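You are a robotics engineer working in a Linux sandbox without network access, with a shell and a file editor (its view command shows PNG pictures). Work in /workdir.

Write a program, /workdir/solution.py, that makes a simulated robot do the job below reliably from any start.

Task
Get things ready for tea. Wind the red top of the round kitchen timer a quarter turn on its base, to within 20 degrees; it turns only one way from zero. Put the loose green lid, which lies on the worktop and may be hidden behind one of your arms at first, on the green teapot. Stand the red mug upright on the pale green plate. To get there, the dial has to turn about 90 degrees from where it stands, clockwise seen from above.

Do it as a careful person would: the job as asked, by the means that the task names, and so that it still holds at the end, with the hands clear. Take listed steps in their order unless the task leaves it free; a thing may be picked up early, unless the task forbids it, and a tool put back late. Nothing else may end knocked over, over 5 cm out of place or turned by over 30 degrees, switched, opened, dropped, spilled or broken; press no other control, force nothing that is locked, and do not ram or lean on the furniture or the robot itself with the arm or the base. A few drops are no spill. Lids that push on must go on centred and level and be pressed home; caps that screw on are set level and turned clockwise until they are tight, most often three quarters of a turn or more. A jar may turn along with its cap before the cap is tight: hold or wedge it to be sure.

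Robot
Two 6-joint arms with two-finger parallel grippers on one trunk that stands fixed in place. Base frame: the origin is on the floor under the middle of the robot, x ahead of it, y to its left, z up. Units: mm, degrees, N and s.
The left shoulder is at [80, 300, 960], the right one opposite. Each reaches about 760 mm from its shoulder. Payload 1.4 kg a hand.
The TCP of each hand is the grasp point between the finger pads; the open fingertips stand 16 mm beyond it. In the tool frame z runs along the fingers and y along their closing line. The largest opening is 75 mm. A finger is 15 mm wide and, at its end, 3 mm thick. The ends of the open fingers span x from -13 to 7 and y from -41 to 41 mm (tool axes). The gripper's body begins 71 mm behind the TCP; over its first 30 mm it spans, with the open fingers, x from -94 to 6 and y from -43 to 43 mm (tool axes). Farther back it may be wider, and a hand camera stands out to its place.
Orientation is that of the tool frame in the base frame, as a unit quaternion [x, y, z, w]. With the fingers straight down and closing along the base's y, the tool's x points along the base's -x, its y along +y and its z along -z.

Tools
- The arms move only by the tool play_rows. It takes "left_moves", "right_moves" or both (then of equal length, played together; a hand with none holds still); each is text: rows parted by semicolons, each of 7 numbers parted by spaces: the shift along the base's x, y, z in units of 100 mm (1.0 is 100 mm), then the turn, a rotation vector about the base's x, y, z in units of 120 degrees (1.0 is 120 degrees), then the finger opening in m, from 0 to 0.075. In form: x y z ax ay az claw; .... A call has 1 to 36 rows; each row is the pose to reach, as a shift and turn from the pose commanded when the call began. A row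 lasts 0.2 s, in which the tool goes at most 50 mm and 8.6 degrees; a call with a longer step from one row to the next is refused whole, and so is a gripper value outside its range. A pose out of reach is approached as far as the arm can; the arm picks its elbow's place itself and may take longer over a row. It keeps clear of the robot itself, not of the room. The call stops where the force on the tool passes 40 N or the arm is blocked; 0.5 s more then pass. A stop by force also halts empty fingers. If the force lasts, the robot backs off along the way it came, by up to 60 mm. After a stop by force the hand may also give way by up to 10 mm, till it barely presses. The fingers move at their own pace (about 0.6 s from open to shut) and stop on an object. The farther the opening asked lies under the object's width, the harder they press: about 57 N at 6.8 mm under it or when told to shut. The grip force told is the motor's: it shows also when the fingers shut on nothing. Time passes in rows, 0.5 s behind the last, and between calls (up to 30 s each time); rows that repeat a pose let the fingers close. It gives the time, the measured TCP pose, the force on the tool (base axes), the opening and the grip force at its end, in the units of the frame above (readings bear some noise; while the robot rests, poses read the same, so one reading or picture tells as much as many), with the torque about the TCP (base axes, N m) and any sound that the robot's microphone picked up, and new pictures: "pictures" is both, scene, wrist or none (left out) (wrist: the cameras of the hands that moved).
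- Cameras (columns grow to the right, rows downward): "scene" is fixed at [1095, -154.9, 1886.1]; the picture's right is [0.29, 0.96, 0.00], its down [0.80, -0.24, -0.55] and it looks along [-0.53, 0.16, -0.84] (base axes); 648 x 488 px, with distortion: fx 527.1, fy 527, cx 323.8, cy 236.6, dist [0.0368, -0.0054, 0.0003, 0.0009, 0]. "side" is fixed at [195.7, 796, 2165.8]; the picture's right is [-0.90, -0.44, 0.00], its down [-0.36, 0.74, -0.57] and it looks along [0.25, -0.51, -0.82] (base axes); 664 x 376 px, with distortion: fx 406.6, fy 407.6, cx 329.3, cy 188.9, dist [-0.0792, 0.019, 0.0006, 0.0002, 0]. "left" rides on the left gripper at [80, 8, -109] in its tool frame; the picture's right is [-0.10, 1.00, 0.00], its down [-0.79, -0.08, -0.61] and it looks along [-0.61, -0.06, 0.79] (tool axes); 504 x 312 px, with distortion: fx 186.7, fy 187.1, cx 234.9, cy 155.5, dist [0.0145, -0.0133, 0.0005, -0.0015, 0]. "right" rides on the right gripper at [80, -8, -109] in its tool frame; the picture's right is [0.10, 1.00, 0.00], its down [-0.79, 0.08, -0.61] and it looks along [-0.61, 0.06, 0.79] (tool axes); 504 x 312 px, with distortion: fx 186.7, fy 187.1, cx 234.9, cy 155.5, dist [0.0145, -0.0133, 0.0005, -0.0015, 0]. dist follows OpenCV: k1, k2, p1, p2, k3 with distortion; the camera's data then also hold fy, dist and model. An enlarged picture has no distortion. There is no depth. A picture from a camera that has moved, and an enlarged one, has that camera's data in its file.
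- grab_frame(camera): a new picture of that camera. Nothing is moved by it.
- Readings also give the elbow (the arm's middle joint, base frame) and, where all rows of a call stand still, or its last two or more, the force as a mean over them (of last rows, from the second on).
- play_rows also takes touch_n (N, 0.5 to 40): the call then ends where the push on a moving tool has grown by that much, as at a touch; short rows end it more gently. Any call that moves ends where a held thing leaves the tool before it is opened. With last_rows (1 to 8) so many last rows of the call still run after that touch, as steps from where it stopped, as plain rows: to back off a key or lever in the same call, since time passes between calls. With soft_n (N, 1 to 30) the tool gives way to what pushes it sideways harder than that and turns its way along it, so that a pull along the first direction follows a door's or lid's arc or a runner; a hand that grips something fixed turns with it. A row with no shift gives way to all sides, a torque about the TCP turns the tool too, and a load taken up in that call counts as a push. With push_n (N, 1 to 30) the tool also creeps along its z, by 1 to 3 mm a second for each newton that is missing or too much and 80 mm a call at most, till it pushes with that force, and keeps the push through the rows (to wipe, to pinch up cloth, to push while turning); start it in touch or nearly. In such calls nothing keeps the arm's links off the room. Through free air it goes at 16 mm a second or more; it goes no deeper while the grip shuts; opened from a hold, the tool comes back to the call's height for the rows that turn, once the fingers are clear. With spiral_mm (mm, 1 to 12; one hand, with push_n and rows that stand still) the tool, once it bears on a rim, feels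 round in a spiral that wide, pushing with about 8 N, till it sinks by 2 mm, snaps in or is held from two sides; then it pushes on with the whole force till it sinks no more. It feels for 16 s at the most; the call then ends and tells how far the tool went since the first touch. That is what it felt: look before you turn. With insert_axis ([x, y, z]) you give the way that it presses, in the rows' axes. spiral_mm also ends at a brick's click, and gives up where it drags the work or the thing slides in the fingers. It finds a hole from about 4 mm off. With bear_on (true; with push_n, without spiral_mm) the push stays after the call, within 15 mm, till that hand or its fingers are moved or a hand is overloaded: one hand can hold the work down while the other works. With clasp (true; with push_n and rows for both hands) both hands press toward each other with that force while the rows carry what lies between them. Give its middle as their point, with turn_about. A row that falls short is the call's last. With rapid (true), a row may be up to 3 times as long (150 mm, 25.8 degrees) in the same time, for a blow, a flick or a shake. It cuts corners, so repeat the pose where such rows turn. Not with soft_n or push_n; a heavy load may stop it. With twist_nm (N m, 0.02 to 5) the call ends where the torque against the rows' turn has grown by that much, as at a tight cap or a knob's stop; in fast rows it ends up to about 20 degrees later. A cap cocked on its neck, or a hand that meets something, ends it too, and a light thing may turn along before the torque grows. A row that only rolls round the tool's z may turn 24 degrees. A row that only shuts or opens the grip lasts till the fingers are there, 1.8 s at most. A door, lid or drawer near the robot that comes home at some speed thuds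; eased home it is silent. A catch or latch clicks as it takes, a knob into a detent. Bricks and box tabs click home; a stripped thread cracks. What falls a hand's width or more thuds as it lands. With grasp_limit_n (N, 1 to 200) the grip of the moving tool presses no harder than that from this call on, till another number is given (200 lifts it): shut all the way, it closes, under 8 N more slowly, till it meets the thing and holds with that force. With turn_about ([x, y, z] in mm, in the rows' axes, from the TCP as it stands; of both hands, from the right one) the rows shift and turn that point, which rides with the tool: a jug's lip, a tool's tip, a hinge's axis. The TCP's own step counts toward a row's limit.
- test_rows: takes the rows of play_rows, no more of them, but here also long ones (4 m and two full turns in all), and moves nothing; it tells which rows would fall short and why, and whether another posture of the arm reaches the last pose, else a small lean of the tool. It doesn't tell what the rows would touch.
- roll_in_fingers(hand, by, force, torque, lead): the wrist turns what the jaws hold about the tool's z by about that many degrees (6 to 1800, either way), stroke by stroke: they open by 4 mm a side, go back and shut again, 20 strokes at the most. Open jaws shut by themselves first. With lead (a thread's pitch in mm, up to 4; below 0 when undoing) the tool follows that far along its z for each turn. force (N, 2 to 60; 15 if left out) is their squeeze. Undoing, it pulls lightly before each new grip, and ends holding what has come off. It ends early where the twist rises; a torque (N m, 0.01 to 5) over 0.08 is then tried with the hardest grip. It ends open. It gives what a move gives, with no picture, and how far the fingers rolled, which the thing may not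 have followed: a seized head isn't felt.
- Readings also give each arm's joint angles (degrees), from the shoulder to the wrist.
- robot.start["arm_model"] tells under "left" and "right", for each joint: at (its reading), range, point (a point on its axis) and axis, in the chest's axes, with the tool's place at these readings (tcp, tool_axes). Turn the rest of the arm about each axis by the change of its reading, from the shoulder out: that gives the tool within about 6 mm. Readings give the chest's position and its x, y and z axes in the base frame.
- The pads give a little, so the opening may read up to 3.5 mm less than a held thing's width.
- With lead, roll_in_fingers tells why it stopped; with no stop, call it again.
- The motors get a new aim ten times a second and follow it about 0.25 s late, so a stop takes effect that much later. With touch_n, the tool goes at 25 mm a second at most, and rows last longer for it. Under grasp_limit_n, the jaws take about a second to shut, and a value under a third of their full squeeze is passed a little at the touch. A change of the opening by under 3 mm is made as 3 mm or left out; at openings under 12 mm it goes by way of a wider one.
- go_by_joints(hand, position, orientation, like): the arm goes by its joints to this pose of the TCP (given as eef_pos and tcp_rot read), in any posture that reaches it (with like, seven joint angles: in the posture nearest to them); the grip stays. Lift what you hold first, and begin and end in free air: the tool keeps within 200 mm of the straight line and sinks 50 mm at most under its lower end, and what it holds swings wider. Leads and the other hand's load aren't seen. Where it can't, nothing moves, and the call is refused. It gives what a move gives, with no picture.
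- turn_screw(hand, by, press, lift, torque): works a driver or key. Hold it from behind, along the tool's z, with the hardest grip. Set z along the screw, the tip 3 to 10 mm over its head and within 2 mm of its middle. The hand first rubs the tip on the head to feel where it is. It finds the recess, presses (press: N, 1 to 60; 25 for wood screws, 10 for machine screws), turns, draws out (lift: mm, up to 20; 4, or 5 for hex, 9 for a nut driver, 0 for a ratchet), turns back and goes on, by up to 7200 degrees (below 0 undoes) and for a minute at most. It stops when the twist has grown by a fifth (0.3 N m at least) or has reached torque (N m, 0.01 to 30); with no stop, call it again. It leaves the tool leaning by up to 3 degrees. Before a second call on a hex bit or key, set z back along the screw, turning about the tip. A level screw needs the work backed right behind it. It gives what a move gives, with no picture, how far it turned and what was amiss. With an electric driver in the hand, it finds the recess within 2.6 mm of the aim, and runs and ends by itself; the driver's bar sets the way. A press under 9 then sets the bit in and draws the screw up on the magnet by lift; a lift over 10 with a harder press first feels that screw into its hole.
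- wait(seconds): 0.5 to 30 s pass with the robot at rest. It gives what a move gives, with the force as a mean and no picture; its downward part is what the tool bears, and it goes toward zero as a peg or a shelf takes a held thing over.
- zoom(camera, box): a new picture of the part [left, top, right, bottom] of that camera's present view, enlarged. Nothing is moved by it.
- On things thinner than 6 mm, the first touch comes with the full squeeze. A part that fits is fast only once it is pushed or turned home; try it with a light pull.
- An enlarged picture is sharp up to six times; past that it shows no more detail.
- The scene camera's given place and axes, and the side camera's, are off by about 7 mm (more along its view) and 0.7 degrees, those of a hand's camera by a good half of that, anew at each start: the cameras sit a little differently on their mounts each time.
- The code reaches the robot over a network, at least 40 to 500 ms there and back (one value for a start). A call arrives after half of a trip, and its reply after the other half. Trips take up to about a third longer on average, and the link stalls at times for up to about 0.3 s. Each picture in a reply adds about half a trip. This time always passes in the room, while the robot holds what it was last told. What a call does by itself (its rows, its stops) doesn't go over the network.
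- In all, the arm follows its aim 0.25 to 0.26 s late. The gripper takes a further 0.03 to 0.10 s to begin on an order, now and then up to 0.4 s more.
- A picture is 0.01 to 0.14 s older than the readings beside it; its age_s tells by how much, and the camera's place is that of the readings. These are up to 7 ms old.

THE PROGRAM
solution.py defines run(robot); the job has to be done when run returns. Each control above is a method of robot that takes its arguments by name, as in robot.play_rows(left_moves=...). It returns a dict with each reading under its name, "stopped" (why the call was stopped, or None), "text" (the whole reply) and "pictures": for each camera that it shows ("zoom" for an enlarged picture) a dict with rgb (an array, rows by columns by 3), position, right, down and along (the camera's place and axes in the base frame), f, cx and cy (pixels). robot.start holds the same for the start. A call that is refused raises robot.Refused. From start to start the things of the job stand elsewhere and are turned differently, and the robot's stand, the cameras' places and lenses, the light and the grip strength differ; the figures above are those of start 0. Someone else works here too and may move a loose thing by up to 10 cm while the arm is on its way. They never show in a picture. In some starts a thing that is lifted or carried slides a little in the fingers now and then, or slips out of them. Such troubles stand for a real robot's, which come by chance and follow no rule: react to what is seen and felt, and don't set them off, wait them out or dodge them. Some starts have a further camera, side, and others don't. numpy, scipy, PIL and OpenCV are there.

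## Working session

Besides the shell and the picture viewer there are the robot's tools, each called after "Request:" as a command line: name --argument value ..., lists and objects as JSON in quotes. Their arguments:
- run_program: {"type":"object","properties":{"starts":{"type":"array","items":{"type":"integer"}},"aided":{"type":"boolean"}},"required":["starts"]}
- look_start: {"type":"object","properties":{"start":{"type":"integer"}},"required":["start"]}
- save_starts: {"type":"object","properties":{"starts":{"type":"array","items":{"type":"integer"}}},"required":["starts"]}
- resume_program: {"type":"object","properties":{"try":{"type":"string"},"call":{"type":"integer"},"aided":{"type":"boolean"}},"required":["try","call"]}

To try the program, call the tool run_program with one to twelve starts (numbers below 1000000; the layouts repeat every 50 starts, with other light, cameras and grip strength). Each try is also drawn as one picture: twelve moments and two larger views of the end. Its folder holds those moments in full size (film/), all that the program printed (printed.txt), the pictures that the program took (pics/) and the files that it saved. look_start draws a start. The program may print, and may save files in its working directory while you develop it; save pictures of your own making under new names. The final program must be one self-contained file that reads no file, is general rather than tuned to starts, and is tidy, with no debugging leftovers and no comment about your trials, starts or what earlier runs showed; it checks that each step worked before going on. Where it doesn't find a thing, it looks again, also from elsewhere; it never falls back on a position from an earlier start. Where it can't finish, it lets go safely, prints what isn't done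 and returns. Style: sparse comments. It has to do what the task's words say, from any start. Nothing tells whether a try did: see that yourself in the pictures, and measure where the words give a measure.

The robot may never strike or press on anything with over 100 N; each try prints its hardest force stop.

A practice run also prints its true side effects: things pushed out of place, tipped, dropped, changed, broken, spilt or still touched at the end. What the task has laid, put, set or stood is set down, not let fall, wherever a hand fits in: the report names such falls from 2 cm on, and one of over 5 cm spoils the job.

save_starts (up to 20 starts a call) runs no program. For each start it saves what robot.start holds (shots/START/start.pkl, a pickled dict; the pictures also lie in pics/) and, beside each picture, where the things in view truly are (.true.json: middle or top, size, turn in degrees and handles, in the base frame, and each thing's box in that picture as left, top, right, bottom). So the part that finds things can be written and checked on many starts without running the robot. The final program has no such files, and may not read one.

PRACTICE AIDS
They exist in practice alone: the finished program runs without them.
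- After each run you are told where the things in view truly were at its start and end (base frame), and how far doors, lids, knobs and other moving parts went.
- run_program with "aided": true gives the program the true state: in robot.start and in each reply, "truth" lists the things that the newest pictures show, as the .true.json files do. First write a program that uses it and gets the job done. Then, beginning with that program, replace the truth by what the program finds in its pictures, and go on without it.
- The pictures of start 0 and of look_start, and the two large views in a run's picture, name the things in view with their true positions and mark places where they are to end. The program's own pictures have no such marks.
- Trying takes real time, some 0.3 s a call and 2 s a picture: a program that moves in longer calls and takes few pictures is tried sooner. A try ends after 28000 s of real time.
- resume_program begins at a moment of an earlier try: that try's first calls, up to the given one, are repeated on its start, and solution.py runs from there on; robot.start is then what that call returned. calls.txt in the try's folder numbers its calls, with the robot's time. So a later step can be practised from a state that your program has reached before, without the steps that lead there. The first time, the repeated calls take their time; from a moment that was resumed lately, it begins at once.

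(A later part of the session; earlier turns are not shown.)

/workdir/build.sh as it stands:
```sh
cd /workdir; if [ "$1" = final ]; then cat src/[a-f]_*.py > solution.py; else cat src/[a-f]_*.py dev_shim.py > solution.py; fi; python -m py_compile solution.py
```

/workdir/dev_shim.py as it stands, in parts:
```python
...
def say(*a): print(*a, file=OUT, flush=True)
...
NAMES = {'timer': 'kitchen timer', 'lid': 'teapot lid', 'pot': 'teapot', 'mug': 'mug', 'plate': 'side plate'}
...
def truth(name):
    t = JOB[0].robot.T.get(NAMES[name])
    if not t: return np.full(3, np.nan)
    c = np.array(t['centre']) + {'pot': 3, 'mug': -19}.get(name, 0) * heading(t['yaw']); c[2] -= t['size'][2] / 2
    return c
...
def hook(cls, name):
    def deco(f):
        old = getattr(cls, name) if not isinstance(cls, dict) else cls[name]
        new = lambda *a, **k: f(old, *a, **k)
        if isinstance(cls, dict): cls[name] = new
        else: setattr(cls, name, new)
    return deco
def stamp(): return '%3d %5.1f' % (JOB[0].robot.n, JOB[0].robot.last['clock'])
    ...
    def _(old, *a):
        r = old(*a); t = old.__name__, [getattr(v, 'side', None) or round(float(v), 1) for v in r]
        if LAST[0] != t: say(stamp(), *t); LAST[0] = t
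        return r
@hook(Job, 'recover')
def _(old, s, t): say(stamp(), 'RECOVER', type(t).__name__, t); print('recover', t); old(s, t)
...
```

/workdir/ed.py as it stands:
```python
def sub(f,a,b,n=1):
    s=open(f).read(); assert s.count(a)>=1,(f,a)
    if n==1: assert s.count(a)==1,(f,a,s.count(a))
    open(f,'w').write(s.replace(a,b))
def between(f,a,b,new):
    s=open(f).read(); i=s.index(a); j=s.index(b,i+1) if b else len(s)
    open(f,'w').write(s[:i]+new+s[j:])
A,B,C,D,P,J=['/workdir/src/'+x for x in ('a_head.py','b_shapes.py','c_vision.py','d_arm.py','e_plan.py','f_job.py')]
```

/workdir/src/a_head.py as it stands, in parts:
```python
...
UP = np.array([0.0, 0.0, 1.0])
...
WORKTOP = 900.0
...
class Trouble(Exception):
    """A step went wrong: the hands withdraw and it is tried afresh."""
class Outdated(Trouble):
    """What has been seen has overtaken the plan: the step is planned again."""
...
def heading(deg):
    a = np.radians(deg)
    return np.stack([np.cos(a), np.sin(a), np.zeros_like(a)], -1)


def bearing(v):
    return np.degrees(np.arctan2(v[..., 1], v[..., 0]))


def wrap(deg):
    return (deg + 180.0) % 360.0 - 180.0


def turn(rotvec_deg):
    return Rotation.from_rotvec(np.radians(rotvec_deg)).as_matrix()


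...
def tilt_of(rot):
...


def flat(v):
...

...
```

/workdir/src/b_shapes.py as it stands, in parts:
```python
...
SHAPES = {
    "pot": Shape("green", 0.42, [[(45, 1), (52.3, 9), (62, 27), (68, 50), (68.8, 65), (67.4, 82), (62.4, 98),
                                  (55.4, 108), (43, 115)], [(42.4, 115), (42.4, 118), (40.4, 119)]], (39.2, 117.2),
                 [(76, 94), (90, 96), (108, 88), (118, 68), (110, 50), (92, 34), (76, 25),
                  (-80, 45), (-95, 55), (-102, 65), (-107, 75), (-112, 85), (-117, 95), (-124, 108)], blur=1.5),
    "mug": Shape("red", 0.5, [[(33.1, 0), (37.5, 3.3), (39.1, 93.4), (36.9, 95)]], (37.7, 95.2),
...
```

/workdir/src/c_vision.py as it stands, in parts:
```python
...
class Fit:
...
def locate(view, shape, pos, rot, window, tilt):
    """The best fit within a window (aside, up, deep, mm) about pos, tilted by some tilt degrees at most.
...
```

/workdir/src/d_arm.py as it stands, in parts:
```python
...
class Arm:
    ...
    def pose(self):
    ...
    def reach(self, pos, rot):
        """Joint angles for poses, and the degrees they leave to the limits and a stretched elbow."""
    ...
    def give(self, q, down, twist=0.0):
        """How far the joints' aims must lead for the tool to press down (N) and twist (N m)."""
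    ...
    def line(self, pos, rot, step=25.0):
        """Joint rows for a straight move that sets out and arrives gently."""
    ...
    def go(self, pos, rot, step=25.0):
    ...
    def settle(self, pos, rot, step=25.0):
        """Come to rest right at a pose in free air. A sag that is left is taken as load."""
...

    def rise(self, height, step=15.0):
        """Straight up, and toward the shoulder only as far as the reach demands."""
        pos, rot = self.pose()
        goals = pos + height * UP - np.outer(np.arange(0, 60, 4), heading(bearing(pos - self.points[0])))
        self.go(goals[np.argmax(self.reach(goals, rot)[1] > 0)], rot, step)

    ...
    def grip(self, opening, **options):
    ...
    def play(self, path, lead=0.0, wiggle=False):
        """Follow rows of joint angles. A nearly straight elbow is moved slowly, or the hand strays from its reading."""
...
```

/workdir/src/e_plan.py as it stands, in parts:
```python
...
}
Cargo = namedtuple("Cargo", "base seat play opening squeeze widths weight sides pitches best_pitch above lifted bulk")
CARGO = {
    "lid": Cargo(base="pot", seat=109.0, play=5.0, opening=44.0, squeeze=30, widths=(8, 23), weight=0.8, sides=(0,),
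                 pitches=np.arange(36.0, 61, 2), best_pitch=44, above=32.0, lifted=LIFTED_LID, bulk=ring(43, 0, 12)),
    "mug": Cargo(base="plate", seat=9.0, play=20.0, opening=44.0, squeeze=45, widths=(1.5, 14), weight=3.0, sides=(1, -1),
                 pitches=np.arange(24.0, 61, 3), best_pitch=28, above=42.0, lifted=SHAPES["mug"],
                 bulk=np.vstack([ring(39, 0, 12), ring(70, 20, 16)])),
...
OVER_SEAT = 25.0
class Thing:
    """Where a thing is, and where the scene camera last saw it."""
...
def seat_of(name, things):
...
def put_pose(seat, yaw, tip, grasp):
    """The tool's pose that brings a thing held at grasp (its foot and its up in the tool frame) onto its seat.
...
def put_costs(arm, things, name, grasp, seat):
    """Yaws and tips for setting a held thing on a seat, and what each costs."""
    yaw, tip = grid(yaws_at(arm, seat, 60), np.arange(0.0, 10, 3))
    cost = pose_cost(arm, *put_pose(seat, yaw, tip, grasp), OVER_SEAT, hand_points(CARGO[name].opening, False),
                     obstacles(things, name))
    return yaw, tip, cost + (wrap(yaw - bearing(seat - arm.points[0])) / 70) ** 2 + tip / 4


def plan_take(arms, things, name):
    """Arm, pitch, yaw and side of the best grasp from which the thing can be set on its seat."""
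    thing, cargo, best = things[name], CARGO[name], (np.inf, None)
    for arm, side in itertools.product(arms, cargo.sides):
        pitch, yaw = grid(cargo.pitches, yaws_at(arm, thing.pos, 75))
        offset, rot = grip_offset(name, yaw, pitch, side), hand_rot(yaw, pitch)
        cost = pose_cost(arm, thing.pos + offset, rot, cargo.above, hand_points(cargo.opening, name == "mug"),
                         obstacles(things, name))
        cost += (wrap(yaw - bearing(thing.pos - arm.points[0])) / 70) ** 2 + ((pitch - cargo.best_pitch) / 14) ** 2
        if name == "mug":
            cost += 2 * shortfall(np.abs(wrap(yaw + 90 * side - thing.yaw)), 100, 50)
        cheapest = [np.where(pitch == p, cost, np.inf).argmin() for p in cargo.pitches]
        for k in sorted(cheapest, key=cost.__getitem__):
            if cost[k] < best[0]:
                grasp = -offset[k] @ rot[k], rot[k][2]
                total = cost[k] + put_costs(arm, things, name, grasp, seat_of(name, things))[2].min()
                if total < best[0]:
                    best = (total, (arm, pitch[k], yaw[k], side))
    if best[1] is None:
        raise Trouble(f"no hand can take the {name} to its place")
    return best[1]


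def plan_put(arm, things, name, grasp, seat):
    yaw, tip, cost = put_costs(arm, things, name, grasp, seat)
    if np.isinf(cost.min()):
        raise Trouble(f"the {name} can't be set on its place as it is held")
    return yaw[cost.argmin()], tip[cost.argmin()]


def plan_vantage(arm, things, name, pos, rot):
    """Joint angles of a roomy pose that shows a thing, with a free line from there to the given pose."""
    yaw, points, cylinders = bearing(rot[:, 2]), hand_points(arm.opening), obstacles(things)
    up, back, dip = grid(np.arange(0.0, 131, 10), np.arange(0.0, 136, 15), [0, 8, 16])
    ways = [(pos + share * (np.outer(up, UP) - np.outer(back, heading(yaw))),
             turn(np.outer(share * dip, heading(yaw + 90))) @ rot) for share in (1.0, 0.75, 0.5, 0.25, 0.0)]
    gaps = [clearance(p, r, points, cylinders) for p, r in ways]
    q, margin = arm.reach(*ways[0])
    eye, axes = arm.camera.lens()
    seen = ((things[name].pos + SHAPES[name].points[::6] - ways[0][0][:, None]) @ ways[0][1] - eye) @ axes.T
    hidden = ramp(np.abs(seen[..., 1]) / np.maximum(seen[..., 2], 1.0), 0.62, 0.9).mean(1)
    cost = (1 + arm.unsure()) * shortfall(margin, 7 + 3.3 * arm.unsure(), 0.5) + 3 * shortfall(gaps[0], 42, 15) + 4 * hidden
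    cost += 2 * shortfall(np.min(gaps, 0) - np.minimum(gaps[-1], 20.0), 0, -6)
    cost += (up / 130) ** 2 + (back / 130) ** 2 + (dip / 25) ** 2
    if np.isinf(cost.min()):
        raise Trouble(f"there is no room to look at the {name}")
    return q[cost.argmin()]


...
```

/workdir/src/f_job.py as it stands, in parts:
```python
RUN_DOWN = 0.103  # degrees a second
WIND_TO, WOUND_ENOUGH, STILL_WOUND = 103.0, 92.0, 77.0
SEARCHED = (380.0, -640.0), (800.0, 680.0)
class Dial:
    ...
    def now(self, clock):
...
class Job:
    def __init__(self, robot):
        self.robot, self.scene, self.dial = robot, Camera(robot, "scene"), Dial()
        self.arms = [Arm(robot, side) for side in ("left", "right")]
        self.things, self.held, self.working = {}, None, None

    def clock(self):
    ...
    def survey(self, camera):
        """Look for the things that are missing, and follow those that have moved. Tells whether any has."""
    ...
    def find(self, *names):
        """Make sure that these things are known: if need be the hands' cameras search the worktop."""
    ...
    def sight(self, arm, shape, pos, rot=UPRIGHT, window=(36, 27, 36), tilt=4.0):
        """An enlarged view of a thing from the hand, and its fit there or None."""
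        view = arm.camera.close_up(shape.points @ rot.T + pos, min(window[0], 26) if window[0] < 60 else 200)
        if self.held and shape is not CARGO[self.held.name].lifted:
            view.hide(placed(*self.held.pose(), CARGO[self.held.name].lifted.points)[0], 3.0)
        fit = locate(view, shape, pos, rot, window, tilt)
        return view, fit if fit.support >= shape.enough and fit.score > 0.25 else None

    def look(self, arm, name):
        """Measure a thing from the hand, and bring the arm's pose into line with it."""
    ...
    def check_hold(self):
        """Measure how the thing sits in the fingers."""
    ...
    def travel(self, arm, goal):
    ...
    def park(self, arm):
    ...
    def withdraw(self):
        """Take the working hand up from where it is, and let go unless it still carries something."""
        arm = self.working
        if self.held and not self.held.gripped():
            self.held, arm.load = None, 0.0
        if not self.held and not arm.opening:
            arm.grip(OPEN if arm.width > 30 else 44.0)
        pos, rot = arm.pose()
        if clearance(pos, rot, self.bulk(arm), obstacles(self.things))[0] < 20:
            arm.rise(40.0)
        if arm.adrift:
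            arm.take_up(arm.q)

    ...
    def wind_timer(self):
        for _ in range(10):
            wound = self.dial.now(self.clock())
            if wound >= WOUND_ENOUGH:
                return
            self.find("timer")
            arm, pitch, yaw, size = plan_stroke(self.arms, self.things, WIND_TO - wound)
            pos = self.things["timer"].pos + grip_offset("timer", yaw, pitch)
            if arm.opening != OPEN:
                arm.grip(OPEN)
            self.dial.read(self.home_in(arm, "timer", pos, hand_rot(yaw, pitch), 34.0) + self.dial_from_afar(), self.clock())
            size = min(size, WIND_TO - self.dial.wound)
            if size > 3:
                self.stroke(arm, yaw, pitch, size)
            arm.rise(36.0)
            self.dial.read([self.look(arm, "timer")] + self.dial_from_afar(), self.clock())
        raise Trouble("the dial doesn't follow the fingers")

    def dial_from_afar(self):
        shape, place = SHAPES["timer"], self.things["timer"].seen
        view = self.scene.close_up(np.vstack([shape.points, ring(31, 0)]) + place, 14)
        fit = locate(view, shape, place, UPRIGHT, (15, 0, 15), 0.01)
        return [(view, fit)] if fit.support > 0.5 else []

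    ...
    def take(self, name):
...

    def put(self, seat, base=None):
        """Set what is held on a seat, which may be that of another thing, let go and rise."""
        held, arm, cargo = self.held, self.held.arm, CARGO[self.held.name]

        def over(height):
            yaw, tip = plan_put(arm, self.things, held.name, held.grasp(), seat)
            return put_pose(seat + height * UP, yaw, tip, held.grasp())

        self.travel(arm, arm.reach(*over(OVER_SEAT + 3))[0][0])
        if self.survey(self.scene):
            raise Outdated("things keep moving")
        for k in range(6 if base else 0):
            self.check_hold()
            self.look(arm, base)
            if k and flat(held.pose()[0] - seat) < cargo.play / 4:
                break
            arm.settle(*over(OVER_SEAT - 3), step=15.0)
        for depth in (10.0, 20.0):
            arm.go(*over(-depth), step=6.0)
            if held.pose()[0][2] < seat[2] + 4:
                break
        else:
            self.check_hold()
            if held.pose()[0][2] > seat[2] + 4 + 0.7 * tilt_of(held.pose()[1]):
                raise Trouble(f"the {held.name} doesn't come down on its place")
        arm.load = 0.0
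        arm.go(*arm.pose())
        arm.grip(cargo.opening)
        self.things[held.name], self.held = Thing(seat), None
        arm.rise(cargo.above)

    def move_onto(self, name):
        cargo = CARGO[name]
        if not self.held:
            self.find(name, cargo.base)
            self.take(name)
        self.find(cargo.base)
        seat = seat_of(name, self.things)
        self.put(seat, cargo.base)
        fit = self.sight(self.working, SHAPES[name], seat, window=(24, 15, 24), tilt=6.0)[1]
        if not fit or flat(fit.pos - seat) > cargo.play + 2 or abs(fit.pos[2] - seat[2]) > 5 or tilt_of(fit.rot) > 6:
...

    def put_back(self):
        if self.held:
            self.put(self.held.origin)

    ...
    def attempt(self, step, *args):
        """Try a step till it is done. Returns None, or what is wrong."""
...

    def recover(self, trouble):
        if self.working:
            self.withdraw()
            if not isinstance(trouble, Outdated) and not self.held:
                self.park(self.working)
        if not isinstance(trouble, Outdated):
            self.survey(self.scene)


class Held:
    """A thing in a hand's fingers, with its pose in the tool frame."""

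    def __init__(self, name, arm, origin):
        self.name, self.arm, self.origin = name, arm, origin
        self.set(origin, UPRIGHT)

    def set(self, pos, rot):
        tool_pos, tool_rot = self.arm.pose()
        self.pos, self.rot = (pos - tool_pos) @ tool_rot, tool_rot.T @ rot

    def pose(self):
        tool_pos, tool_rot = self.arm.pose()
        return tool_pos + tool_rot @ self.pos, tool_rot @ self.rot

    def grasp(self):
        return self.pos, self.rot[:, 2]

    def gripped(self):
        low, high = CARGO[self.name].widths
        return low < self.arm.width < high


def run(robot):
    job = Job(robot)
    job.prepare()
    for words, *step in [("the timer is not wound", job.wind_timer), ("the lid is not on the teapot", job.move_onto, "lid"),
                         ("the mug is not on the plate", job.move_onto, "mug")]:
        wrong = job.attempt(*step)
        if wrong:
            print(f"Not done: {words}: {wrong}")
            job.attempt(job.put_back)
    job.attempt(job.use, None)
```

```bash
cd /workdir && sed -n 62,84p runs/020_start0/trace.txt | cut -c1-200; echo; grep -n 'look: to seat' runs/020_start8/trace.txt | head -3; sed -n 92,114p runs/020_start8/trace.txt | cut -c1-200
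```

```text
 56  88.7   see lid wrist off [ 1.   0.4 -0.2] tilt [0.2 1.1] sup 0.62 score 0.78 
 57  91.1   grip 0.0 -> 18.9 26.9
 58  92.8   play r 5 by [-0.  0. 30.] err [ 0.3 -0.4 -1.4] q [-8. 49. 48. 38. 90. -2.] F [-14.9   2.   -4.4]  0.8
 59  92.8   see lifted wrist off [-0.4  1.5  1.4] tilt [0.1 1.7] sup 0.73 score 0.79 
 59  92.8   hold [26.2  1.1 29.7] tilt 1.9 to seat [  61.8 -218.6  -79. ] | true [  65.1 -222.1  -79.5] 0
 59  92.8 plan_put [15.1, 0.0]
 60  98.2   play r 20 by [-62.5 216.9 106.8] err [ 1.7  0.4 -1.4] q [14. 38. 44. 51. 89. -2.] F [ 0.  -0.8 -1.7]  0.8
 62  98.2   see lifted wrist off [-0.5 -0.8 -1. ] tilt [-0.1 -0.2] sup 0.79 score 0.58 
 62  98.2   hold [27.4  0.5 29.8] tilt 0.2 to seat [ 1.2 -0.2 25.7] | true [ 8.1  0.9 26.5] 2
 63  98.2   see pot wrist off [-7.5 -0.3 -1.1] tilt [0.  0.7] sup 0.70 score 0.81 
 63  98.2   look: to seat [ 8.1  0.4 26.3] | true [ 8.1  0.9 26.5] 2 sup 0.96
 64 103.2   play r 3 by [-7.7 -0.4 -4.2] err [0.3 0.2 2.6] q [14. 35. 49. 49. 89. -2.] F [-1.  -0.1 -0.7] W 0.8
 65 106.3   play r 2 by [-0.3 -0.2 -2.6] err [-0.3 -0.2 -0.5] q [14. 35. 49. 50. 89. -2.] F [-2.4 -1.2 -2.7] W 0.6
 66 106.3   see lifted wrist off [-0.1 -0.5  0.2] tilt [-0.1  0.1] sup 0.81 score 0.65 
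 66 106.3   hold [27.4  0.1 29.5] tilt 0.3 to seat [-0.5 -0.7 21.7] | true [-0.9 -0.1 21.5] 1
 67 106.3   see pot wrist off [-0.6 -1.3 -0.4] tilt [-0.2  0.8] sup 0.67 score 0.80 
 67 106.3   look: to seat [-1.   0.4 21.9] | true [-0.9 -0.1 21.5] 1 sup 0.95
 68 109.8   play r 7 by [  0.9  -0.4 -31.9] err [ 2.4  0.4 10.3] q [14. 32. 61. 39. 90. -2.] F [4.9 1.1 4.3]  0.6
 69 110.9   play r 2 by [0. 0. 0.] err [-0.   0.5  0. ] q [14. 32. 61. 39. 89. -2.] F [1.4 1.3 0.2]  
 70 112.0   grip 44.0 -> 43.9 0.0
 71 113.8   play r 4 by [-0. -0. 32.] err [ 0.1  0.8 -0.9] q [14. 35. 48. 49. 90. -2.] F [-7.5 -2.  -4.3]  
 72 113.8   see lid wrist off [ 3.1  2.  -0.5] tilt [ 0.3 -0.3] sup 0.72 score 0.43 
 72 113.8 plan_take ['left', 51.0, 5.4, 1.0]

89: 82 117.3   look: to seat [ 1.1 -4.3 36.7] | true [ 0.  -3.8 36.5] 8 sup 1.00
96: 87 128.5   look: to seat [-0.1  2.2 25.2] | true [ 0.   1.2 24.5] 7 sup 0.99
101: 90 132.8   look: to seat [ 0.4 -0.2 28.9] | true [ 0.   0.2 28.5] 7 sup 0.99
 85 128.5   play r 2 by [-0.3 -1.2 -2.6] err [ 0.5 -0.3 -0. ] q [13. 45. 40. 36. 85. -4.] F [11.   3.3  4.8] W 0.8
 86 128.5   see lifted wrist off [-0.7  1.6 -0.4] tilt [0.  0.2] sup 0.62 score 0.56 
 86 128.5   hold [30.   1.1 25.4] tilt 5.9 to seat [-0.1  1.2 25.8] | true [ 0.   1.2 24.5] 7
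 87 128.5   see pot wrist off [-1.8 -1.1  0.4] tilt [-0.3  1. ] sup 0.65 score 0.67 
 87 128.5   look: to seat [-0.1  2.2 25.2] | true [ 0.   1.2 24.5] 7 sup 0.99
 88 132.8   play r 2 by [ 0.1 -2.2  1. ] err [0.1 0.4 1.9] q [12. 45. 39. 36. 85. -4.] F [-0.7  0.5 -0.1] W 0.8
 89 132.8   see lifted wrist off [ 0.8 -1.7  0.2] tilt [-0.  -0.2] sup 0.65 score 0.59 
 89 132.8   hold [29.7 -0.7 25.5] tilt 6.4 to seat [ 1.  -1.3 28.3] | true [ 0.   0.2 28.5] 7
 90 132.8   see pot wrist off [-0.9 -1.6 -0.8] tilt [-0.3  0.8] sup 0.68 score 0.78 
 90 132.8   look: to seat [ 0.4 -0.2 28.9] | true [ 0.   0.2 28.5] 7 sup 0.99
 91 136.7   play r 8 by [ -0.1   0.3 -34.7] err [2.9 2.2 8. ] q [13. 42. 52. 25. 85. -4.] F [8.2 1.4 1.8]  0.8
 92 137.8   play r 2 by [0. 0. 0.] err [ 0.1  0.3 -0.4] q [13. 42. 52. 26. 85. -4.] F [-4.  -1.2 -2.6]  
 93 139.7   grip 44.0 -> 43.9 0.0
 94 142.2   play r 4 by [-0. -0. 32.] err [ 0.8 -0.1  0.2] q [12. 46. 37. 36. 85. -4.] F [-7.1 -0.6 -3.1]  
 95 142.2   see lid wrist off [3.7 2.7 0.2] tilt [ 0.6 -1.3] sup 0.46 score 0.47 
 95 142.2 RECOVER Trouble the lid doesn't sit right on the pot
 96 148.9   play r 16 by [-376.3 -151.6   33.5] err [ 0.9 -0.1  2.3] q [ -0. -40. 113.  52.  90.  -2.] F [0.3 0.4 2. ]  
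 98 148.9   see pot far off [-6.3  6.8 -9.3] tilt [ 0. -0.] sup 0.56 score 0.49 
 98 148.9 confirm scene pot [ 691.8 -166.1  900. ] (array([4.8, 1.8, 0.5]), np.float64(355.0), np.float64(0.56)) | true [ 675.  -150.2  899.5] yaw -3.0 tilt 0
 98 148.9 plan_take ['right', 60.0, 18.8, 0.0]
 99 154.4   play r 13 by [345.6 140.9 -18. ] err [-1.  -1.5  1.6] q [12. 37. 47. 37. 84. -6.] F [-1.5  0.1  0.6]  
101 154.4   see pot far off [-6.8  8.3 -7.8] tilt [0. 0.] sup 0.55 score 0.47 
101 154.4 confirm scene pot [ 691.8 -166.1  900. ] (array([5.2, 1.6, 0.5]), np.float64(355.0), np.float64(0.56)) | true [ 675.  -150.2  899.5] yaw -3.0 tilt 0
```

```bash
cd /workdir && cat > e31.py <<'EOF'
from ed import *
sub(D,'''    def rise(self''','''    def set_down(self, pos, rot):
        """Lower the load to a pose, then hand its weight over by a straight push that doesn't drag it."""
        path = self.line(pos, rot, step=6.0)
        press = np.r_[np.zeros(len(path)), np.linspace(0, self.load + 2.0, 6)[1:]]
        path = np.vstack([path, np.tile(path[-1], (5, 1))])
        self.play(path, self.give(path, press))

    def rise(self''')
sub(P,'pitches=np.arange(36.0, 61, 2)','pitches=np.arange(36.0, 67, 2)')
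sub(P,'''    return yaw, tip, cost + (wrap(yaw - bearing(seat - arm.points[0])) / 70) ** 2 + tip / 4''','''    return yaw, cost + (wrap(yaw - bearing(seat - arm.points[0])) / 70) ** 2 + tip / 4''')
sub(P,'"""Yaws and tips for setting a held thing on a seat, and what each costs."""','"""Yaws for setting a held thing on a seat, and what each costs."""')
sub(P,'seat_of(name, things))[2].min()','seat_of(name, things))[1].min()')
between(P,'def plan_put(','def plan_vantage','''def plan_put(arm, things, name, grasp, seat):
    yaw, cost = put_costs(arm, things, name, grasp, seat)
    if np.isinf(cost.min()):
        raise Trouble(f"the {name} can't be set on its place as it is held")
    return yaw[cost.argmin()]


''')
sub(J,'WIND_TO, WOUND_ENOUGH, STILL_WOUND = 103.0, 92.0, 77.0','WIND_TO, WOUND_ENOUGH, STILL_WOUND = 103.0, 94.0, 79.0')
sub(J,'self.things, self.held, self.working = {}, None, None','self.things, self.held, self.working, self.ticking = {}, None, None, False')
sub(J,'''            if wound >= WOUND_ENOUGH:
                return
''','''            if wound >= WOUND_ENOUGH:
                self.ticking = True
                return
''')
sub(J,'''    def dial_from_afar''','''    def keep_wound(self):
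        if self.ticking and self.dial.now(self.clock()) < STILL_WOUND:
            self.ticking = False
            self.attempt(self.wind_timer)

    def dial_from_afar''')
sub(J,'''        fit = locate(view, shape, pos, rot, window, tilt)
        return view, fit if fit.support >= shape.enough and fit.score > 0.25 else None
''','''        fit = locate(view, shape, pos, rot, window, tilt)
        faint = shape is SHAPES["lid"] and pos[2] > WORKTOP + 50  # green on green
        return view, fit if fit.support >= shape.enough - 0.15 * faint and fit.score > 0.25 else None
''')
between(J,'    def put(self','    def put_back','''    def put(self, seat, base=None):
        """Set what is held on a seat, which may be that of another thing, let go and rise."""
        held, arm, cargo = self.held, self.held.arm, CARGO[self.held.name]
        yaw, tips = plan_put(arm, self.things, held.name, held.grasp(), seat), np.arange(12.0)

        def over(height):
            pos, rot = put_pose(seat + height * UP, yaw, tips, held.grasp())
            k = (np.maximum(4.5 - arm.reach(pos, rot)[1], 0) + 0.1 * tips).argmin()
            return pos[k], rot[k]

        self.travel(arm, arm.reach(*over(OVER_SEAT + 3))[0][0])
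        if self.survey(self.scene):
            raise Outdated("things keep moving")
        for k in range(6 if base else 0):
            self.check_hold()
            self.look(arm, base)
            if k and flat(held.pose()[0] - seat) < cargo.play / 4:
                break
            arm.settle(*over(OVER_SEAT - 3), step=15.0)
        arm.set_down(*over(-1.0))
        if not held.gripped() or not -7 < held.pose()[0][2] - seat[2] < 4:
            self.check_hold()
            if not -7 < held.pose()[0][2] - seat[2] < 4 + 0.7 * tilt_of(held.pose()[1]):
                raise Trouble(f"the {held.name} doesn't come down on its place")
        arm.load = 0.0
        arm.go(*arm.pose())
        arm.grip(cargo.opening)
        self.things[held.name], self.held = Thing(seat), None
        arm.rise(cargo.above)

    def sits(self, name):
        """Whether a thing just let go stands level on its seat."""
        shape, seat = SHAPES[name], self.things[name].pos
        view, fit = self.sight(self.working, shape, seat, window=(24, 15, 24), tilt=6.0)
        if not fit:
            return False
        cocked = [locate(view, shape, seat + 4 * (heading(a) + UP), turn(7 * heading(a - 90)), (6, 6, 6), 6.0)
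                  for a in range(0, 360, 90)]
        fit = max([fit] + cocked, key=Fit.worth)
        return flat(fit.pos - seat) < CARGO[name].play + 2 and abs(fit.pos[2] - seat[2]) < 5 and tilt_of(fit.rot) < CARGO[name].lean

    def move_onto(self, name):
        base = CARGO[name].base
        if not self.held:
            self.keep_wound()
            self.find(name, base)
            self.take(name)
        self.find(base)
        self.put(seat_of(name, self.things), base)
        if not self.sits(name):
            raise Trouble(f"the {name} doesn't sit right on the {base}")

''')
sub(P,'"base seat play opening','"base seat play lean opening')
sub(P,'play=5.0, opening','play=5.0, lean=2.8, opening')
sub(P,'play=20.0, opening','play=20.0, lean=6.0, opening')
between(J,'    def recover(self','class Held','''    def recover(self, trouble):
        """Get clear and look again. A lost thing that isn't on the worktop is first sought on its seat."""
        lost = self.held.name if self.held and not self.held.gripped() else None
        if lost:
            self.held, self.working.load = None, 0.0
        if self.working:
            self.withdraw()
        if isinstance(trouble, Outdated) and not lost:
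            return
        if self.working and not self.held:
            self.park(self.working)
        self.survey(self.scene)
        if lost and lost not in self.things and CARGO[lost].base in self.things:
            self.things[lost] = Thing(seat_of(lost, self.things))


''')
sub(J,'''        if self.held and not self.held.gripped():
            self.held, arm.load = None, 0.0
''','')
sub(J,'''    job.attempt(job.use, None)''','''    job.keep_wound()
    job.attempt(job.use, None)''')
sub('/workdir/dev_shim.py',"for v in r]","for v in (r if isinstance(r, tuple) else [r])]")
sub('/workdir/dev_shim.py',"@hook(Job, 'recover')","""@hook(Job, 'sits')
def _(old, s, name):
    r = old(s, name); b = CARGO[name].base
    say(stamp(), 'SITS', name, r, '| true', truth(name) - truth(b) - CARGO[name].seat * UP, s.robot.T.get(NAMES[name], {}).get('tilt')); return r
@hook(Job, 'recover')""")
EOF
python e31.py && sh build.sh && echo ok
```

```text
ok
```

Request:
run_program --starts '[4,8,17,27]' --aided true

```text
start 4: the program ran to its end; ended at 343 s after 171 calls; force stops 0; side effects: none; picture: runs/022_start4/film.png
truly, at the start (base frame, mm): dial middle [665.0, 88.0, 948.0], turned to 0.0 degrees (shut 0.0, open 355.0); teapot lid middle [627.0, -407.0, 920.0], turned 168.0 degrees; teapot middle [589.0, -156.0, 959.0], turned -130.0 degrees; mug middle [517.0, 203.0, 947.0], turned 14.0 degrees; side plate middle [566.0, 460.0, 910.0], turned -41.0 degrees; kitchen timer middle [665.0, 88.0, 917.0], turned 131.0 degrees; sponge middle [825.0, -203.0, 914.0]
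truly, at the end (base frame, mm): dial middle [663.0, 89.0, 948.0], turned to 87.1 degrees (shut 0.0, open 355.0); teapot lid middle [588.0, -158.0, 1029.0], turned -166.0 degrees; teapot middle [589.0, -156.0, 959.0], turned -130.0 degrees; mug middle [578.0, 470.0, 954.0], turned 43.0 degrees; side plate middle [566.0, 460.0, 910.0], turned -41.0 degrees
truly, parts that move: dial turns from 0 (shut) to 355 (open) degrees: 0 at the start, 0 to 101.1 on the way, 87.1 at the end; spray rocker turns from 12 (shut) to 0 (open) degrees: 0 at the start, 0 to 0 on the way, 0 at the end; spray head slides from 0 (shut) to 150 (open) mm: -0 at the start, -0 to -0 on the way, -0 at the end; pause button slides from 3 (shut) to 0 (open) mm: -0 at the start, -0 to -0 on the way, -0 at the end; tap spout turns from -29 (shut) to 75 (open) degrees: -29.3 at the start, -29.3 to -29.3 on the way, -29.3 at the end; tap temperature collar turns from 0 (shut) to 80 (open) degrees: 0 at the start, 0 to 0 on the way, 0 at the end; tap lever turns from 0 (shut) to 24 (open) degrees: 0 at the start, 0 to 0 on the way, 0 at the end
recover things keep moving

start 8: the program ran to its end; ended at 297 s after 159 calls; force stops 0; side effects: none; picture: runs/022_start8/film.png
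truly, at the start (base frame, mm): dial middle [645.0, 38.0, 948.0], turned to 0.0 degrees (shut 0.0, open 355.0); teapot lid middle [713.0, -376.0, 920.0], turned -82.0 degrees; teapot middle [672.0, -150.0, 959.0], turned -3.0 degrees; mug middle [580.0, 211.0, 947.0], turned -176.0 degrees; side plate middle [611.0, 501.0, 910.0], turned -110.0 degrees; kitchen timer middle [645.0, 38.0, 917.0], turned -31.0 degrees
truly, at the end (base frame, mm): dial middle [645.0, 40.0, 948.0], turned to 77.9 degrees (shut 0.0, open 355.0); teapot lid middle [674.0, -151.0, 1029.0], turned -57.0 degrees; teapot middle [672.0, -150.0, 959.0], turned -2.0 degrees; mug middle [595.0, 493.0, 954.0], turned -147.0 degrees; side plate middle [611.0, 501.0, 910.0], turned -110.0 degrees
truly, parts that move: dial turns from 0 (shut) to 355 (open) degrees: 0 at the start, 0 to 97.7 on the way, 77.9 at the end; spray rocker turns from 12 (shut) to 0 (open) degrees: 0 at the start, 0 to 0 on the way, 0 at the end; spray head slides from 0 (shut) to 150 (open) mm: -0 at the start, -0 to -0 on the way, -0 at the end; toaster browning dial turns from 0 (shut) to 250 (open) degrees: 100 at the start, 100 to 100 on the way, 100 at the end; top drawer slides from 0 (shut) to 475 (open) mm: 0 at the start, 0 to 0 on the way, 0 at the end; toaster cancel button slides from 0 (shut) to 2 (open) mm: -0 at the start, -0 to -0 on the way, -0 at the end
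recover the mug keeps moving
recover the mug keeps moving

start 17: the program ran to its end; ended at 197 s after 106 calls; force stops 0; side effects: none; picture: runs/022_start17/film.png
truly, at the start (base frame, mm): dial middle [561.0, 131.0, 948.0], turned to 0.0 degrees (shut 0.0, open 355.0); teapot lid middle [708.0, -344.0, 920.0], turned -180.0 degrees; teapot middle [671.0, -99.0, 959.0], turned 6.0 degrees; mug middle [686.0, 213.0, 947.0], turned 59.0 degrees; side plate middle [622.0, 424.0, 910.0], turned -9.0 degrees; kitchen timer middle [561.0, 131.0, 917.0], turned 96.0 degrees
truly, at the end (base frame, mm): dial middle [559.0, 131.0, 948.0], turned to 86.9 degrees (shut 0.0, open 355.0); teapot lid middle [673.0, -97.0, 1029.0], turned -148.0 degrees; teapot middle [671.0, -99.0, 959.0], turned 6.0 degrees; mug middle [618.0, 440.0, 954.0], turned 93.0 degrees; side plate middle [622.0, 424.0, 910.0], turned -9.0 degrees; kitchen timer middle [559.0, 131.0, 917.0], turned 94.0 degrees
truly, parts that move: dial turns from 0 (shut) to 355 (open) degrees: 0 at the start, 0 to 99.4 on the way, 86.9 at the end; spray rocker turns from 12 (shut) to 0 (open) degrees: 0 at the start, 0 to 0 on the way, 0 at the end; spray head slides from 0 (shut) to 150 (open) mm: -0 at the start, -0 to -0 on the way, -0 at the end; pause button slides from 3 (shut) to 0 (open) mm: -0 at the start, -0 to -0 on the way, -0 at the end; strainer knob slides from 0 (shut) to 4 (open) mm: 0 at the start, 0 to 0 on the way, 0 at the end
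recover the timer is hard to reach

start 27: the program ran to its end; ended at 244 s after 153 calls; force stops 0; side effects: none; picture: runs/022_start27/film.png
truly, at the start (base frame, mm): dial middle [560.0, 136.0, 948.0], turned to 0.0 degrees (shut 0.0, open 355.0); teapot lid middle [714.0, -403.0, 920.0], turned -101.0 degrees; teapot middle [642.0, -161.0, 959.0], turned -107.0 degrees; mug middle [666.0, 135.0, 947.0], turned 98.0 degrees; side plate middle [647.0, 449.0, 910.0], turned -25.0 degrees; kitchen timer middle [560.0, 136.0, 917.0], turned -20.0 degrees
truly, at the end (base frame, mm): dial middle [576.0, 137.0, 948.0], turned to 55.7 degrees (shut 0.0, open 355.0); teapot lid middle [643.0, -162.0, 1029.0], turned -80.0 degrees; teapot middle [642.0, -161.0, 959.0], turned -107.0 degrees; mug middle [626.0, 450.0, 954.0], turned 164.0 degrees; side plate middle [647.0, 449.0, 910.0], turned -25.0 degrees; kitchen timer middle [576.0, 137.0, 917.0], turned -93.0 degrees
truly, parts that move: dial turns from 0 (shut) to 355 (open) degrees: 0 at the start, 0 to 69.4 on the way, 55.7 at the end; spray rocker turns from 12 (shut) to 0 (open) degrees: 0 at the start, 0 to 0 on the way, 0 at the end; spray head slides from 0 (shut) to 150 (open) mm: -0 at the start, -0 to -0 on the way, -0 at the end; toaster browning dial turns from 0 (shut) to 250 (open) degrees: 100 at the start, 100 to 100 on the way, 100 at the end; pause button slides from 3 (shut) to 0 (open) mm: -0 at the start, -0 to -0 on the way, -0 at the end
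recover things keep moving
```

```bash
cd /workdir && sed -n 1,100p runs/022_start27/trace.txt | cut -c1-190
```

```text
  1   2.0   play l 7 by [-30.   0. 114.] err [0.2 1.3 2.2] q [ 0.  3. 96. 65. 90. -1.] F [ 2.3 -0.2 -0.8]  
  3   3.3   see fingers far off [-0.3  2.7  3.8] tilt [ 0. -0.] sup 0.94 score 0.70 
  3   3.3 mount left True [ 2.9 -2.7  2.5]
  4   5.6   play r 7 by [-30.    0.  115.5] err [-0.7 -0.2  0.5] q [-0.  3. 96. 66. 89. -0.] F [-0.2  0.7 -4.2]  
  6   6.9   see fingers far off [-1.2  0.3  3. ] tilt [-0.  0.] sup 1.00 score 0.94 
  6   6.9 mount right True [ 1.7 -0.3  2.7]
  8   6.9   see pot far off [-17.4 -15.    0.2] tilt [ 0. -0.] sup 0.72 score 0.67 
  8   6.9 confirm scene pot [ 670.5 -143.1  900. ] (array([12.2,  5.9,  0.5]), np.float64(255.0), np.float64(0.43)) | true [ 641.1 -163.9  899.5] yaw -107.0 tilt 0
  9   6.9   see mug far off [-12.4 -13.6  12.7] tilt [0. 0.] sup 0.72 score 0.87 
  9   6.9 confirm scene mug [685. 130. 900.] (array([16.6, 14.2,  0.5]), np.float64(100.0), np.float64(0.47)) | true [668.6 116.2 899.5] yaw 98.0 tilt 0
 10   6.9   see plate far off [-17.4 -21.6  16.8] tilt [0. 0.] sup 1.00 score 0.99 
 10   6.9 confirm scene plate [668.9 471.1 900. ] (array([20.2, 26.7,  0. ]), np.float64(0.0), np.float64(0.0)) | true [647. 449. 900.] yaw -25.0 tilt 0
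 11   6.9   see lid far off [-2.4 -0.4  1.1] tilt [ 0. -0.] sup 0.91 score 0.98 
 11   6.9 confirm scene lid [ 725. -400.  900.] (array([9.8, 2.9, 0. ]), np.float64(0.0), np.float64(0.0)) | true [ 714. -403.  900.] yaw -101.0 tilt 0
 12   6.9   see timer far off [-16.1 -19.4  13.6] tilt [0. 0.] sup 0.47 score 0.73 
 12   6.9 confirm scene timer [580. 155. 900.] None | true [560. 136. 900.] yaw -20.0 tilt 0
 13   6.9   see timer far off [ 2.1 -2.8 -0.7] tilt [0. 0.] sup 0.25 score 0.46 
 13   6.9 confirm scene timer [635.  80. 900.] None | true [560. 136. 900.] yaw -20.0 tilt 0
 14   6.9   see timer far off [ -3.1 -12.9   0.2] tilt [-0. -0.] sup 0.13 score 0.28 
 14   6.9 confirm scene timer [675. 150. 900.] None | true [560. 136. 900.] yaw -20.0 tilt 0
 15  13.7   play r 7 by [131.2   0.1  -8. ] err [-0.2  0.3  1. ] q [ 0. 12. 62. 78. 90. -0.] F [ 1.3 -1.4  1.2]  
 18  13.7   see timer wrist off [-0.8 -0.5  4.3] tilt [1.4 0. ] sup 1.00 score 1.00 
 18  13.7 confirm right timer [565. 140. 900.] (array([ 9.5, 12.8,  0. ]), np.float64(0.0), np.float64(0.0)) | true [560. 136. 900.] yaw -20.0 tilt 0
 18  13.7 plan_stroke ['left', 46.0, 38.5, 51.5]
 19  18.3   play r 7 by [-130.    -0.3    4. ] err [ 0.7  0.1 -0.4] q [  0. -40. 114.  51.  90.   0.] F [ 0.  -0.5  0.2]  
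 20  22.1   play l 13 by [ 211.8 -197.1 -128.1] err [0.  0.7 2.6] q [ 33.  39.  56.  68. 133.  65.] F [-2.6  2.6 -0.6]  
 22  22.1   see timer far off [ 2.1 -2.1 -0. ] tilt [-0.  0.] sup 0.25 score 0.46 
 22  22.1 confirm scene timer [634.5  78.8 900. ] None | true [560. 136. 900.] yaw -20.0 tilt 0
 23  22.1   see timer far off [-0.1 -1.5 -2. ] tilt [-0.  0.] sup 0.12 score 0.39 
 23  22.1 confirm scene timer [669.5 148.8 900. ] None | true [560. 136. 900.] yaw -20.0 tilt 0
 24  22.1   see timer far off [  8.5 -12.7   0.9] tilt [0. 0.] sup 0.13 score 0.19 
 24  22.1 confirm scene timer [579.5 163.8 900. ] None | true [560. 136. 900.] yaw -20.0 tilt 0
 25  22.1   see timer wrist off [ -7.9 -35.2   9.4] tilt [-6.1 -5.7] sup 0.92 score 0.91 
 27  24.9   see timer wrist off [-0.1  2.1 -1.8] tilt [-5.5 -3.7] sup 0.90 score 0.86 
 28  26.6   play l 4 by [45.7 20.   3.3] err [ 1.9 -1.7  2.2] q [ 28.  41.  53.  60. 129.  60.] F [-10.1   5.5  -3.8]  
 29  26.6   see timer wrist off [4.  1.  5.7] tilt [-1.1 -2.8] sup 0.94 score 0.83 
 30  30.5   play l 2 by [-1.2  4.   3.2] err [ 0.2 -0.4 -2.8] q [ 28.  39.  56.  57. 129.  58.] F [ 1.7 -1.1  1.6] W 
 31  33.5   play l 2 by [-0.2  0.4  2.8] err [-0.8 -0.9 -1.8] q [ 28.  38.  56.  57. 129.  59.] F [-3.1  1.7 -2.2] W 
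 32  33.5   see timer wrist off [ 0.9 -1.3  1.5] tilt [-0.4 -2. ] sup 0.89 score 0.80 
 33  38.2   play l 5 by [ -0.5   0.1 -30.9] err [-0.8 -0.2 -3.1] q [ 28.  37.  67.  48. 129.  59.] F [ 1.7 -1.  -0.4] W 
 34  41.2   play l 2 by [0.8 0.2 3.1] err [-0.6 -0.7 -1.2] q [ 28.  37.  67.  48. 129.  59.] F [-0.9  0.8 -0.4] W 
 35  41.2   see timer wrist off [-0.3 -0.8 -0.3] tilt [-0.5 -1.1] sup 0.96 score 0.97 
 36  41.2   see timer far off [ 4.  -1.2  2. ] tilt [ 0. -0.] sup 0.25 score 0.27 
 36  41.2 DIAL 0.0 zero 250 marks [0.7 0.8 0.9] | true 0.0 base -20.0
 37  43.7   grip 0.0 -> 61.3 16.2
      TRUTH moved kitchen timer [560.0, 136.0, 917.0] [569.0, 136.0, 917.0] -62.0 0
 38  51.4   play l 34 by [-0. -0. -0.] err [ 5.3  5.2 11. ] q [20. 21. 95. 10. 94.  6.] F [ 2.4 -0.3  4. ]  
 39  52.4   grip 75.0 -> 75.0 0.0
 40  53.9   play l 4 by [-0.  0. 36.] err [-0.4  0.9 -5. ] q [20. 20. 89. 18. 93.  6.] F [-0.5  1.7 -3.2]  
 41  53.9   see timer wrist off [ 6.   5.8 12.6] tilt [-0.7 -1.7] sup 0.96 score 0.65 
 43  55.4   see timer wrist off [-0.1  0.  -0.1] tilt [-0.7 -1.5] sup 0.83 score 0.65 
 44  55.4   see timer far off [ 9.8 -3.9  4.6] tilt [-0.  0.] sup 0.31 score 0.35 
 44  55.4 DIAL 9.0 zero 200 marks [0.8] | true 8.1 base -62.0
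 44  55.4 plan_stroke ['left', 46.0, 38.5, 47.0]
 45  61.6   play l 17 by [-34.  -24.5  25.6] err [0.1 0.8 0. ] q [ 32.  35.  54.  65. 130.  63.] F [-2.2  2.  -0.4]  
 47  61.6   see timer far off [-13.  -20.3  15.2] tilt [ 0. -0.] sup 0.62 score 0.91 
 47  61.6 confirm scene timer [584.5 153.8 900. ] (array([15.6, 15.1,  0. ]), np.float64(0.0), np.float64(0.0)) | true [569. 136. 900.] yaw -62.0 tilt 0
 47  61.6 RECOVER Outdated things keep moving
 47  61.6 plan_stroke ['left', 46.0, 29.1, 47.3]
 48  64.7   play l 6 by [37.2 22.2 10. ] err [ 0.1  0.2 -1.8] q [ 26.  33.  57.  52. 124.  46.] F [ 2.8 -2.   2.4]  
 50  64.7   see timer wrist off [-10.6  -6.4  -7.2] tilt [-0.7 -0.4] sup 0.96 score 0.73 
 52  66.5   see timer wrist off [ 0.3  0.  -0.2] tilt [-0.7 -0.5] sup 0.97 score 0.75 
 53  69.2   play l 3 by [  2.2   1.7 -35.3] err [-1.  -1.  -3.7] q [ 26.  32.  69.  42. 124.  45.] F [ 7.2 -3.9  2.5]  
 54  69.2   see timer wrist off [0.5 0.7 0.1] tilt [ 0.2 -0.8] sup 0.93 score 0.72 
 55  73.0   play l 5 by [  0.6   1.5 -30.2] err [-1.  -0.2  0.1] q [ 26.  31.  77.  34. 123.  45.] F [ 2.3 -1.2  0.3] W 
 56  73.0   see timer wrist off [-0.5 -0.7 -1.3] tilt [ 0.2 -0.1] sup 0.97 score 1.00 
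 57  73.0   see timer far off [ 0.9 -1.1 -0.2] tilt [ 0. -0.] sup 0.30 score 0.44 
 57  73.0 DIAL 7.0 zero 202 marks [0. 0.] | true 6.3 base -62.0
 58  75.5   grip 0.0 -> 61.0 16.5
 59  82.6   play l 32 by [-0. -0. -0.] err [-2.9  3.5  6.5] q [18. 21. 95. 11. 87.  0.] F [-3.2  1.6  1.8]  
 60  83.6   grip 75.0 -> 75.0 0.0
 61  85.1   play l 4 by [-0.  0. 36.] err [-0.6  1.5 -4.7] q [18. 20. 89. 18. 87.  1.] F [-1.  -0.1 -3.1]  
 62  85.1   see timer wrist off [-3.5  4.1  7.9] tilt [-0.4 -0.4] sup 0.93 score 0.65 
 64  86.4   see timer wrist off [-0.3  0.2  0.2] tilt [-0.3 -0.3] sup 0.82 score 0.65 
 65  86.4   see timer far off [ 0.2 -0.5 -0.2] tilt [ 0. -0.] sup 0.31 score 0.38 
 65  86.4 DIAL 51.0 zero 157 marks [0.7] | true 51.2 base -63.0
 65  86.4 plan_stroke ['left', 46.0, 29.1, 52.0]
 66  91.6   play l 15 by [-15.5  -6.4  33.6] err [-0.2  1.6  3.2] q [ 27.  28.  63.  50. 124.  46.] F [-2.6  1.4 -1. ]  
 68  91.6   see timer wrist off [ 2.3 -6.7 -8.8] tilt [-0.2 -0.1] sup 0.97 score 0.73 
 70  93.5   see timer wrist off [-0.1 -0.  -0. ] tilt [-0.2 -0. ] sup 0.97 score 0.73 
 71  95.3   play l 4 by [ 15.5  -0.5 -41.8] err [-0.5 -0.5 -0.9] q [ 26.  30.  70.  41. 124.  46.] F [ 1.7 -1.8  2.4]  
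 72  95.3   see timer wrist off [ 1.8  2.3 -0.7] tilt [ 0.4 -0.4] sup 0.92 score 0.73 
 73  99.2   play l 5 by [  1.8   2.3 -33.8] err [-1.3  0.   1. ] q [ 26.  30.  78.  32. 123.  45.] F [ 0.7  0.4 -0.9] W 
 74  99.2   see timer wrist off [-0.1 -0.5  0.1] tilt [0.3 0. ] sup 0.96 score 1.00 
 75  99.2   see timer far off [ 0.7 -0.8  0. ] tilt [ 0. -0.] sup 0.30 score 0.43 
 75  99.2 DIAL 51.0 zero 157 marks [0. 0.] | true 50.0 base -63.0
 76 101.6   grip 0.0 -> 61.3 16.3
      TRUTH moved kitchen timer [569.0, 138.0, 917.0] [576.0, 137.0, 917.0] -93.0 0
 77 109.1   play l 34 by [-0. -0. -0.] err [3.4 3.2 7.4] q [17. 21. 95.  9. 83. -3.] F [-4.   1.3 -0.3]  
 78 109.9   grip 75.0 -> 75.0 0.0
 79 111.3   play l 4 by [-0.  0. 36.] err [ 0.3  1.6 -4. ] q [16. 20. 89. 16. 83. -3.] F [ 0.2  0.3 -2.9]  
 80 111.3   see timer wrist off [2.5 5.2 9.8] tilt [-0.2 -0.1] sup 0.95 score 0.66 
 82 112.9   see timer wrist off [ 0.1 -0.  -0.1] tilt [-0.2 -0.1] sup 0.82 score 0.66 
 83 112.9   see timer far off [ 4.4 -2.7  1.8] tilt [ 0. -0.] sup 0.45 score 0.56 
 83 112.9 DIAL 98.0 zero 110 marks [0.] | true 68.8 base -93.0
 83 112.9 plan_take ['right', 54.0, -8.6, 0.0]
 84 115.0   grip 44.0 -> 44.0 0.1
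 85 118.7   play l 15 by [-284.6  149.1  130.6] err [-1.   0.2 -0.2] q [  4. -48. 115.  50.  90.   2.] F [-0.8  1.6 -2.5]  
 86 122.3   play r 14 by [ 359.4  -91.  -133.9] err [-0.8  0.7  4. ] q [-9. 39. 66. 21. 90. -0.] F [-7.  -0.3 -1.9]  
 88 122.3   see lid wrist off [-8.9 -4.1 -2.1] tilt [ 0.7 -0.7] sup 0.75 score 0.88 
```

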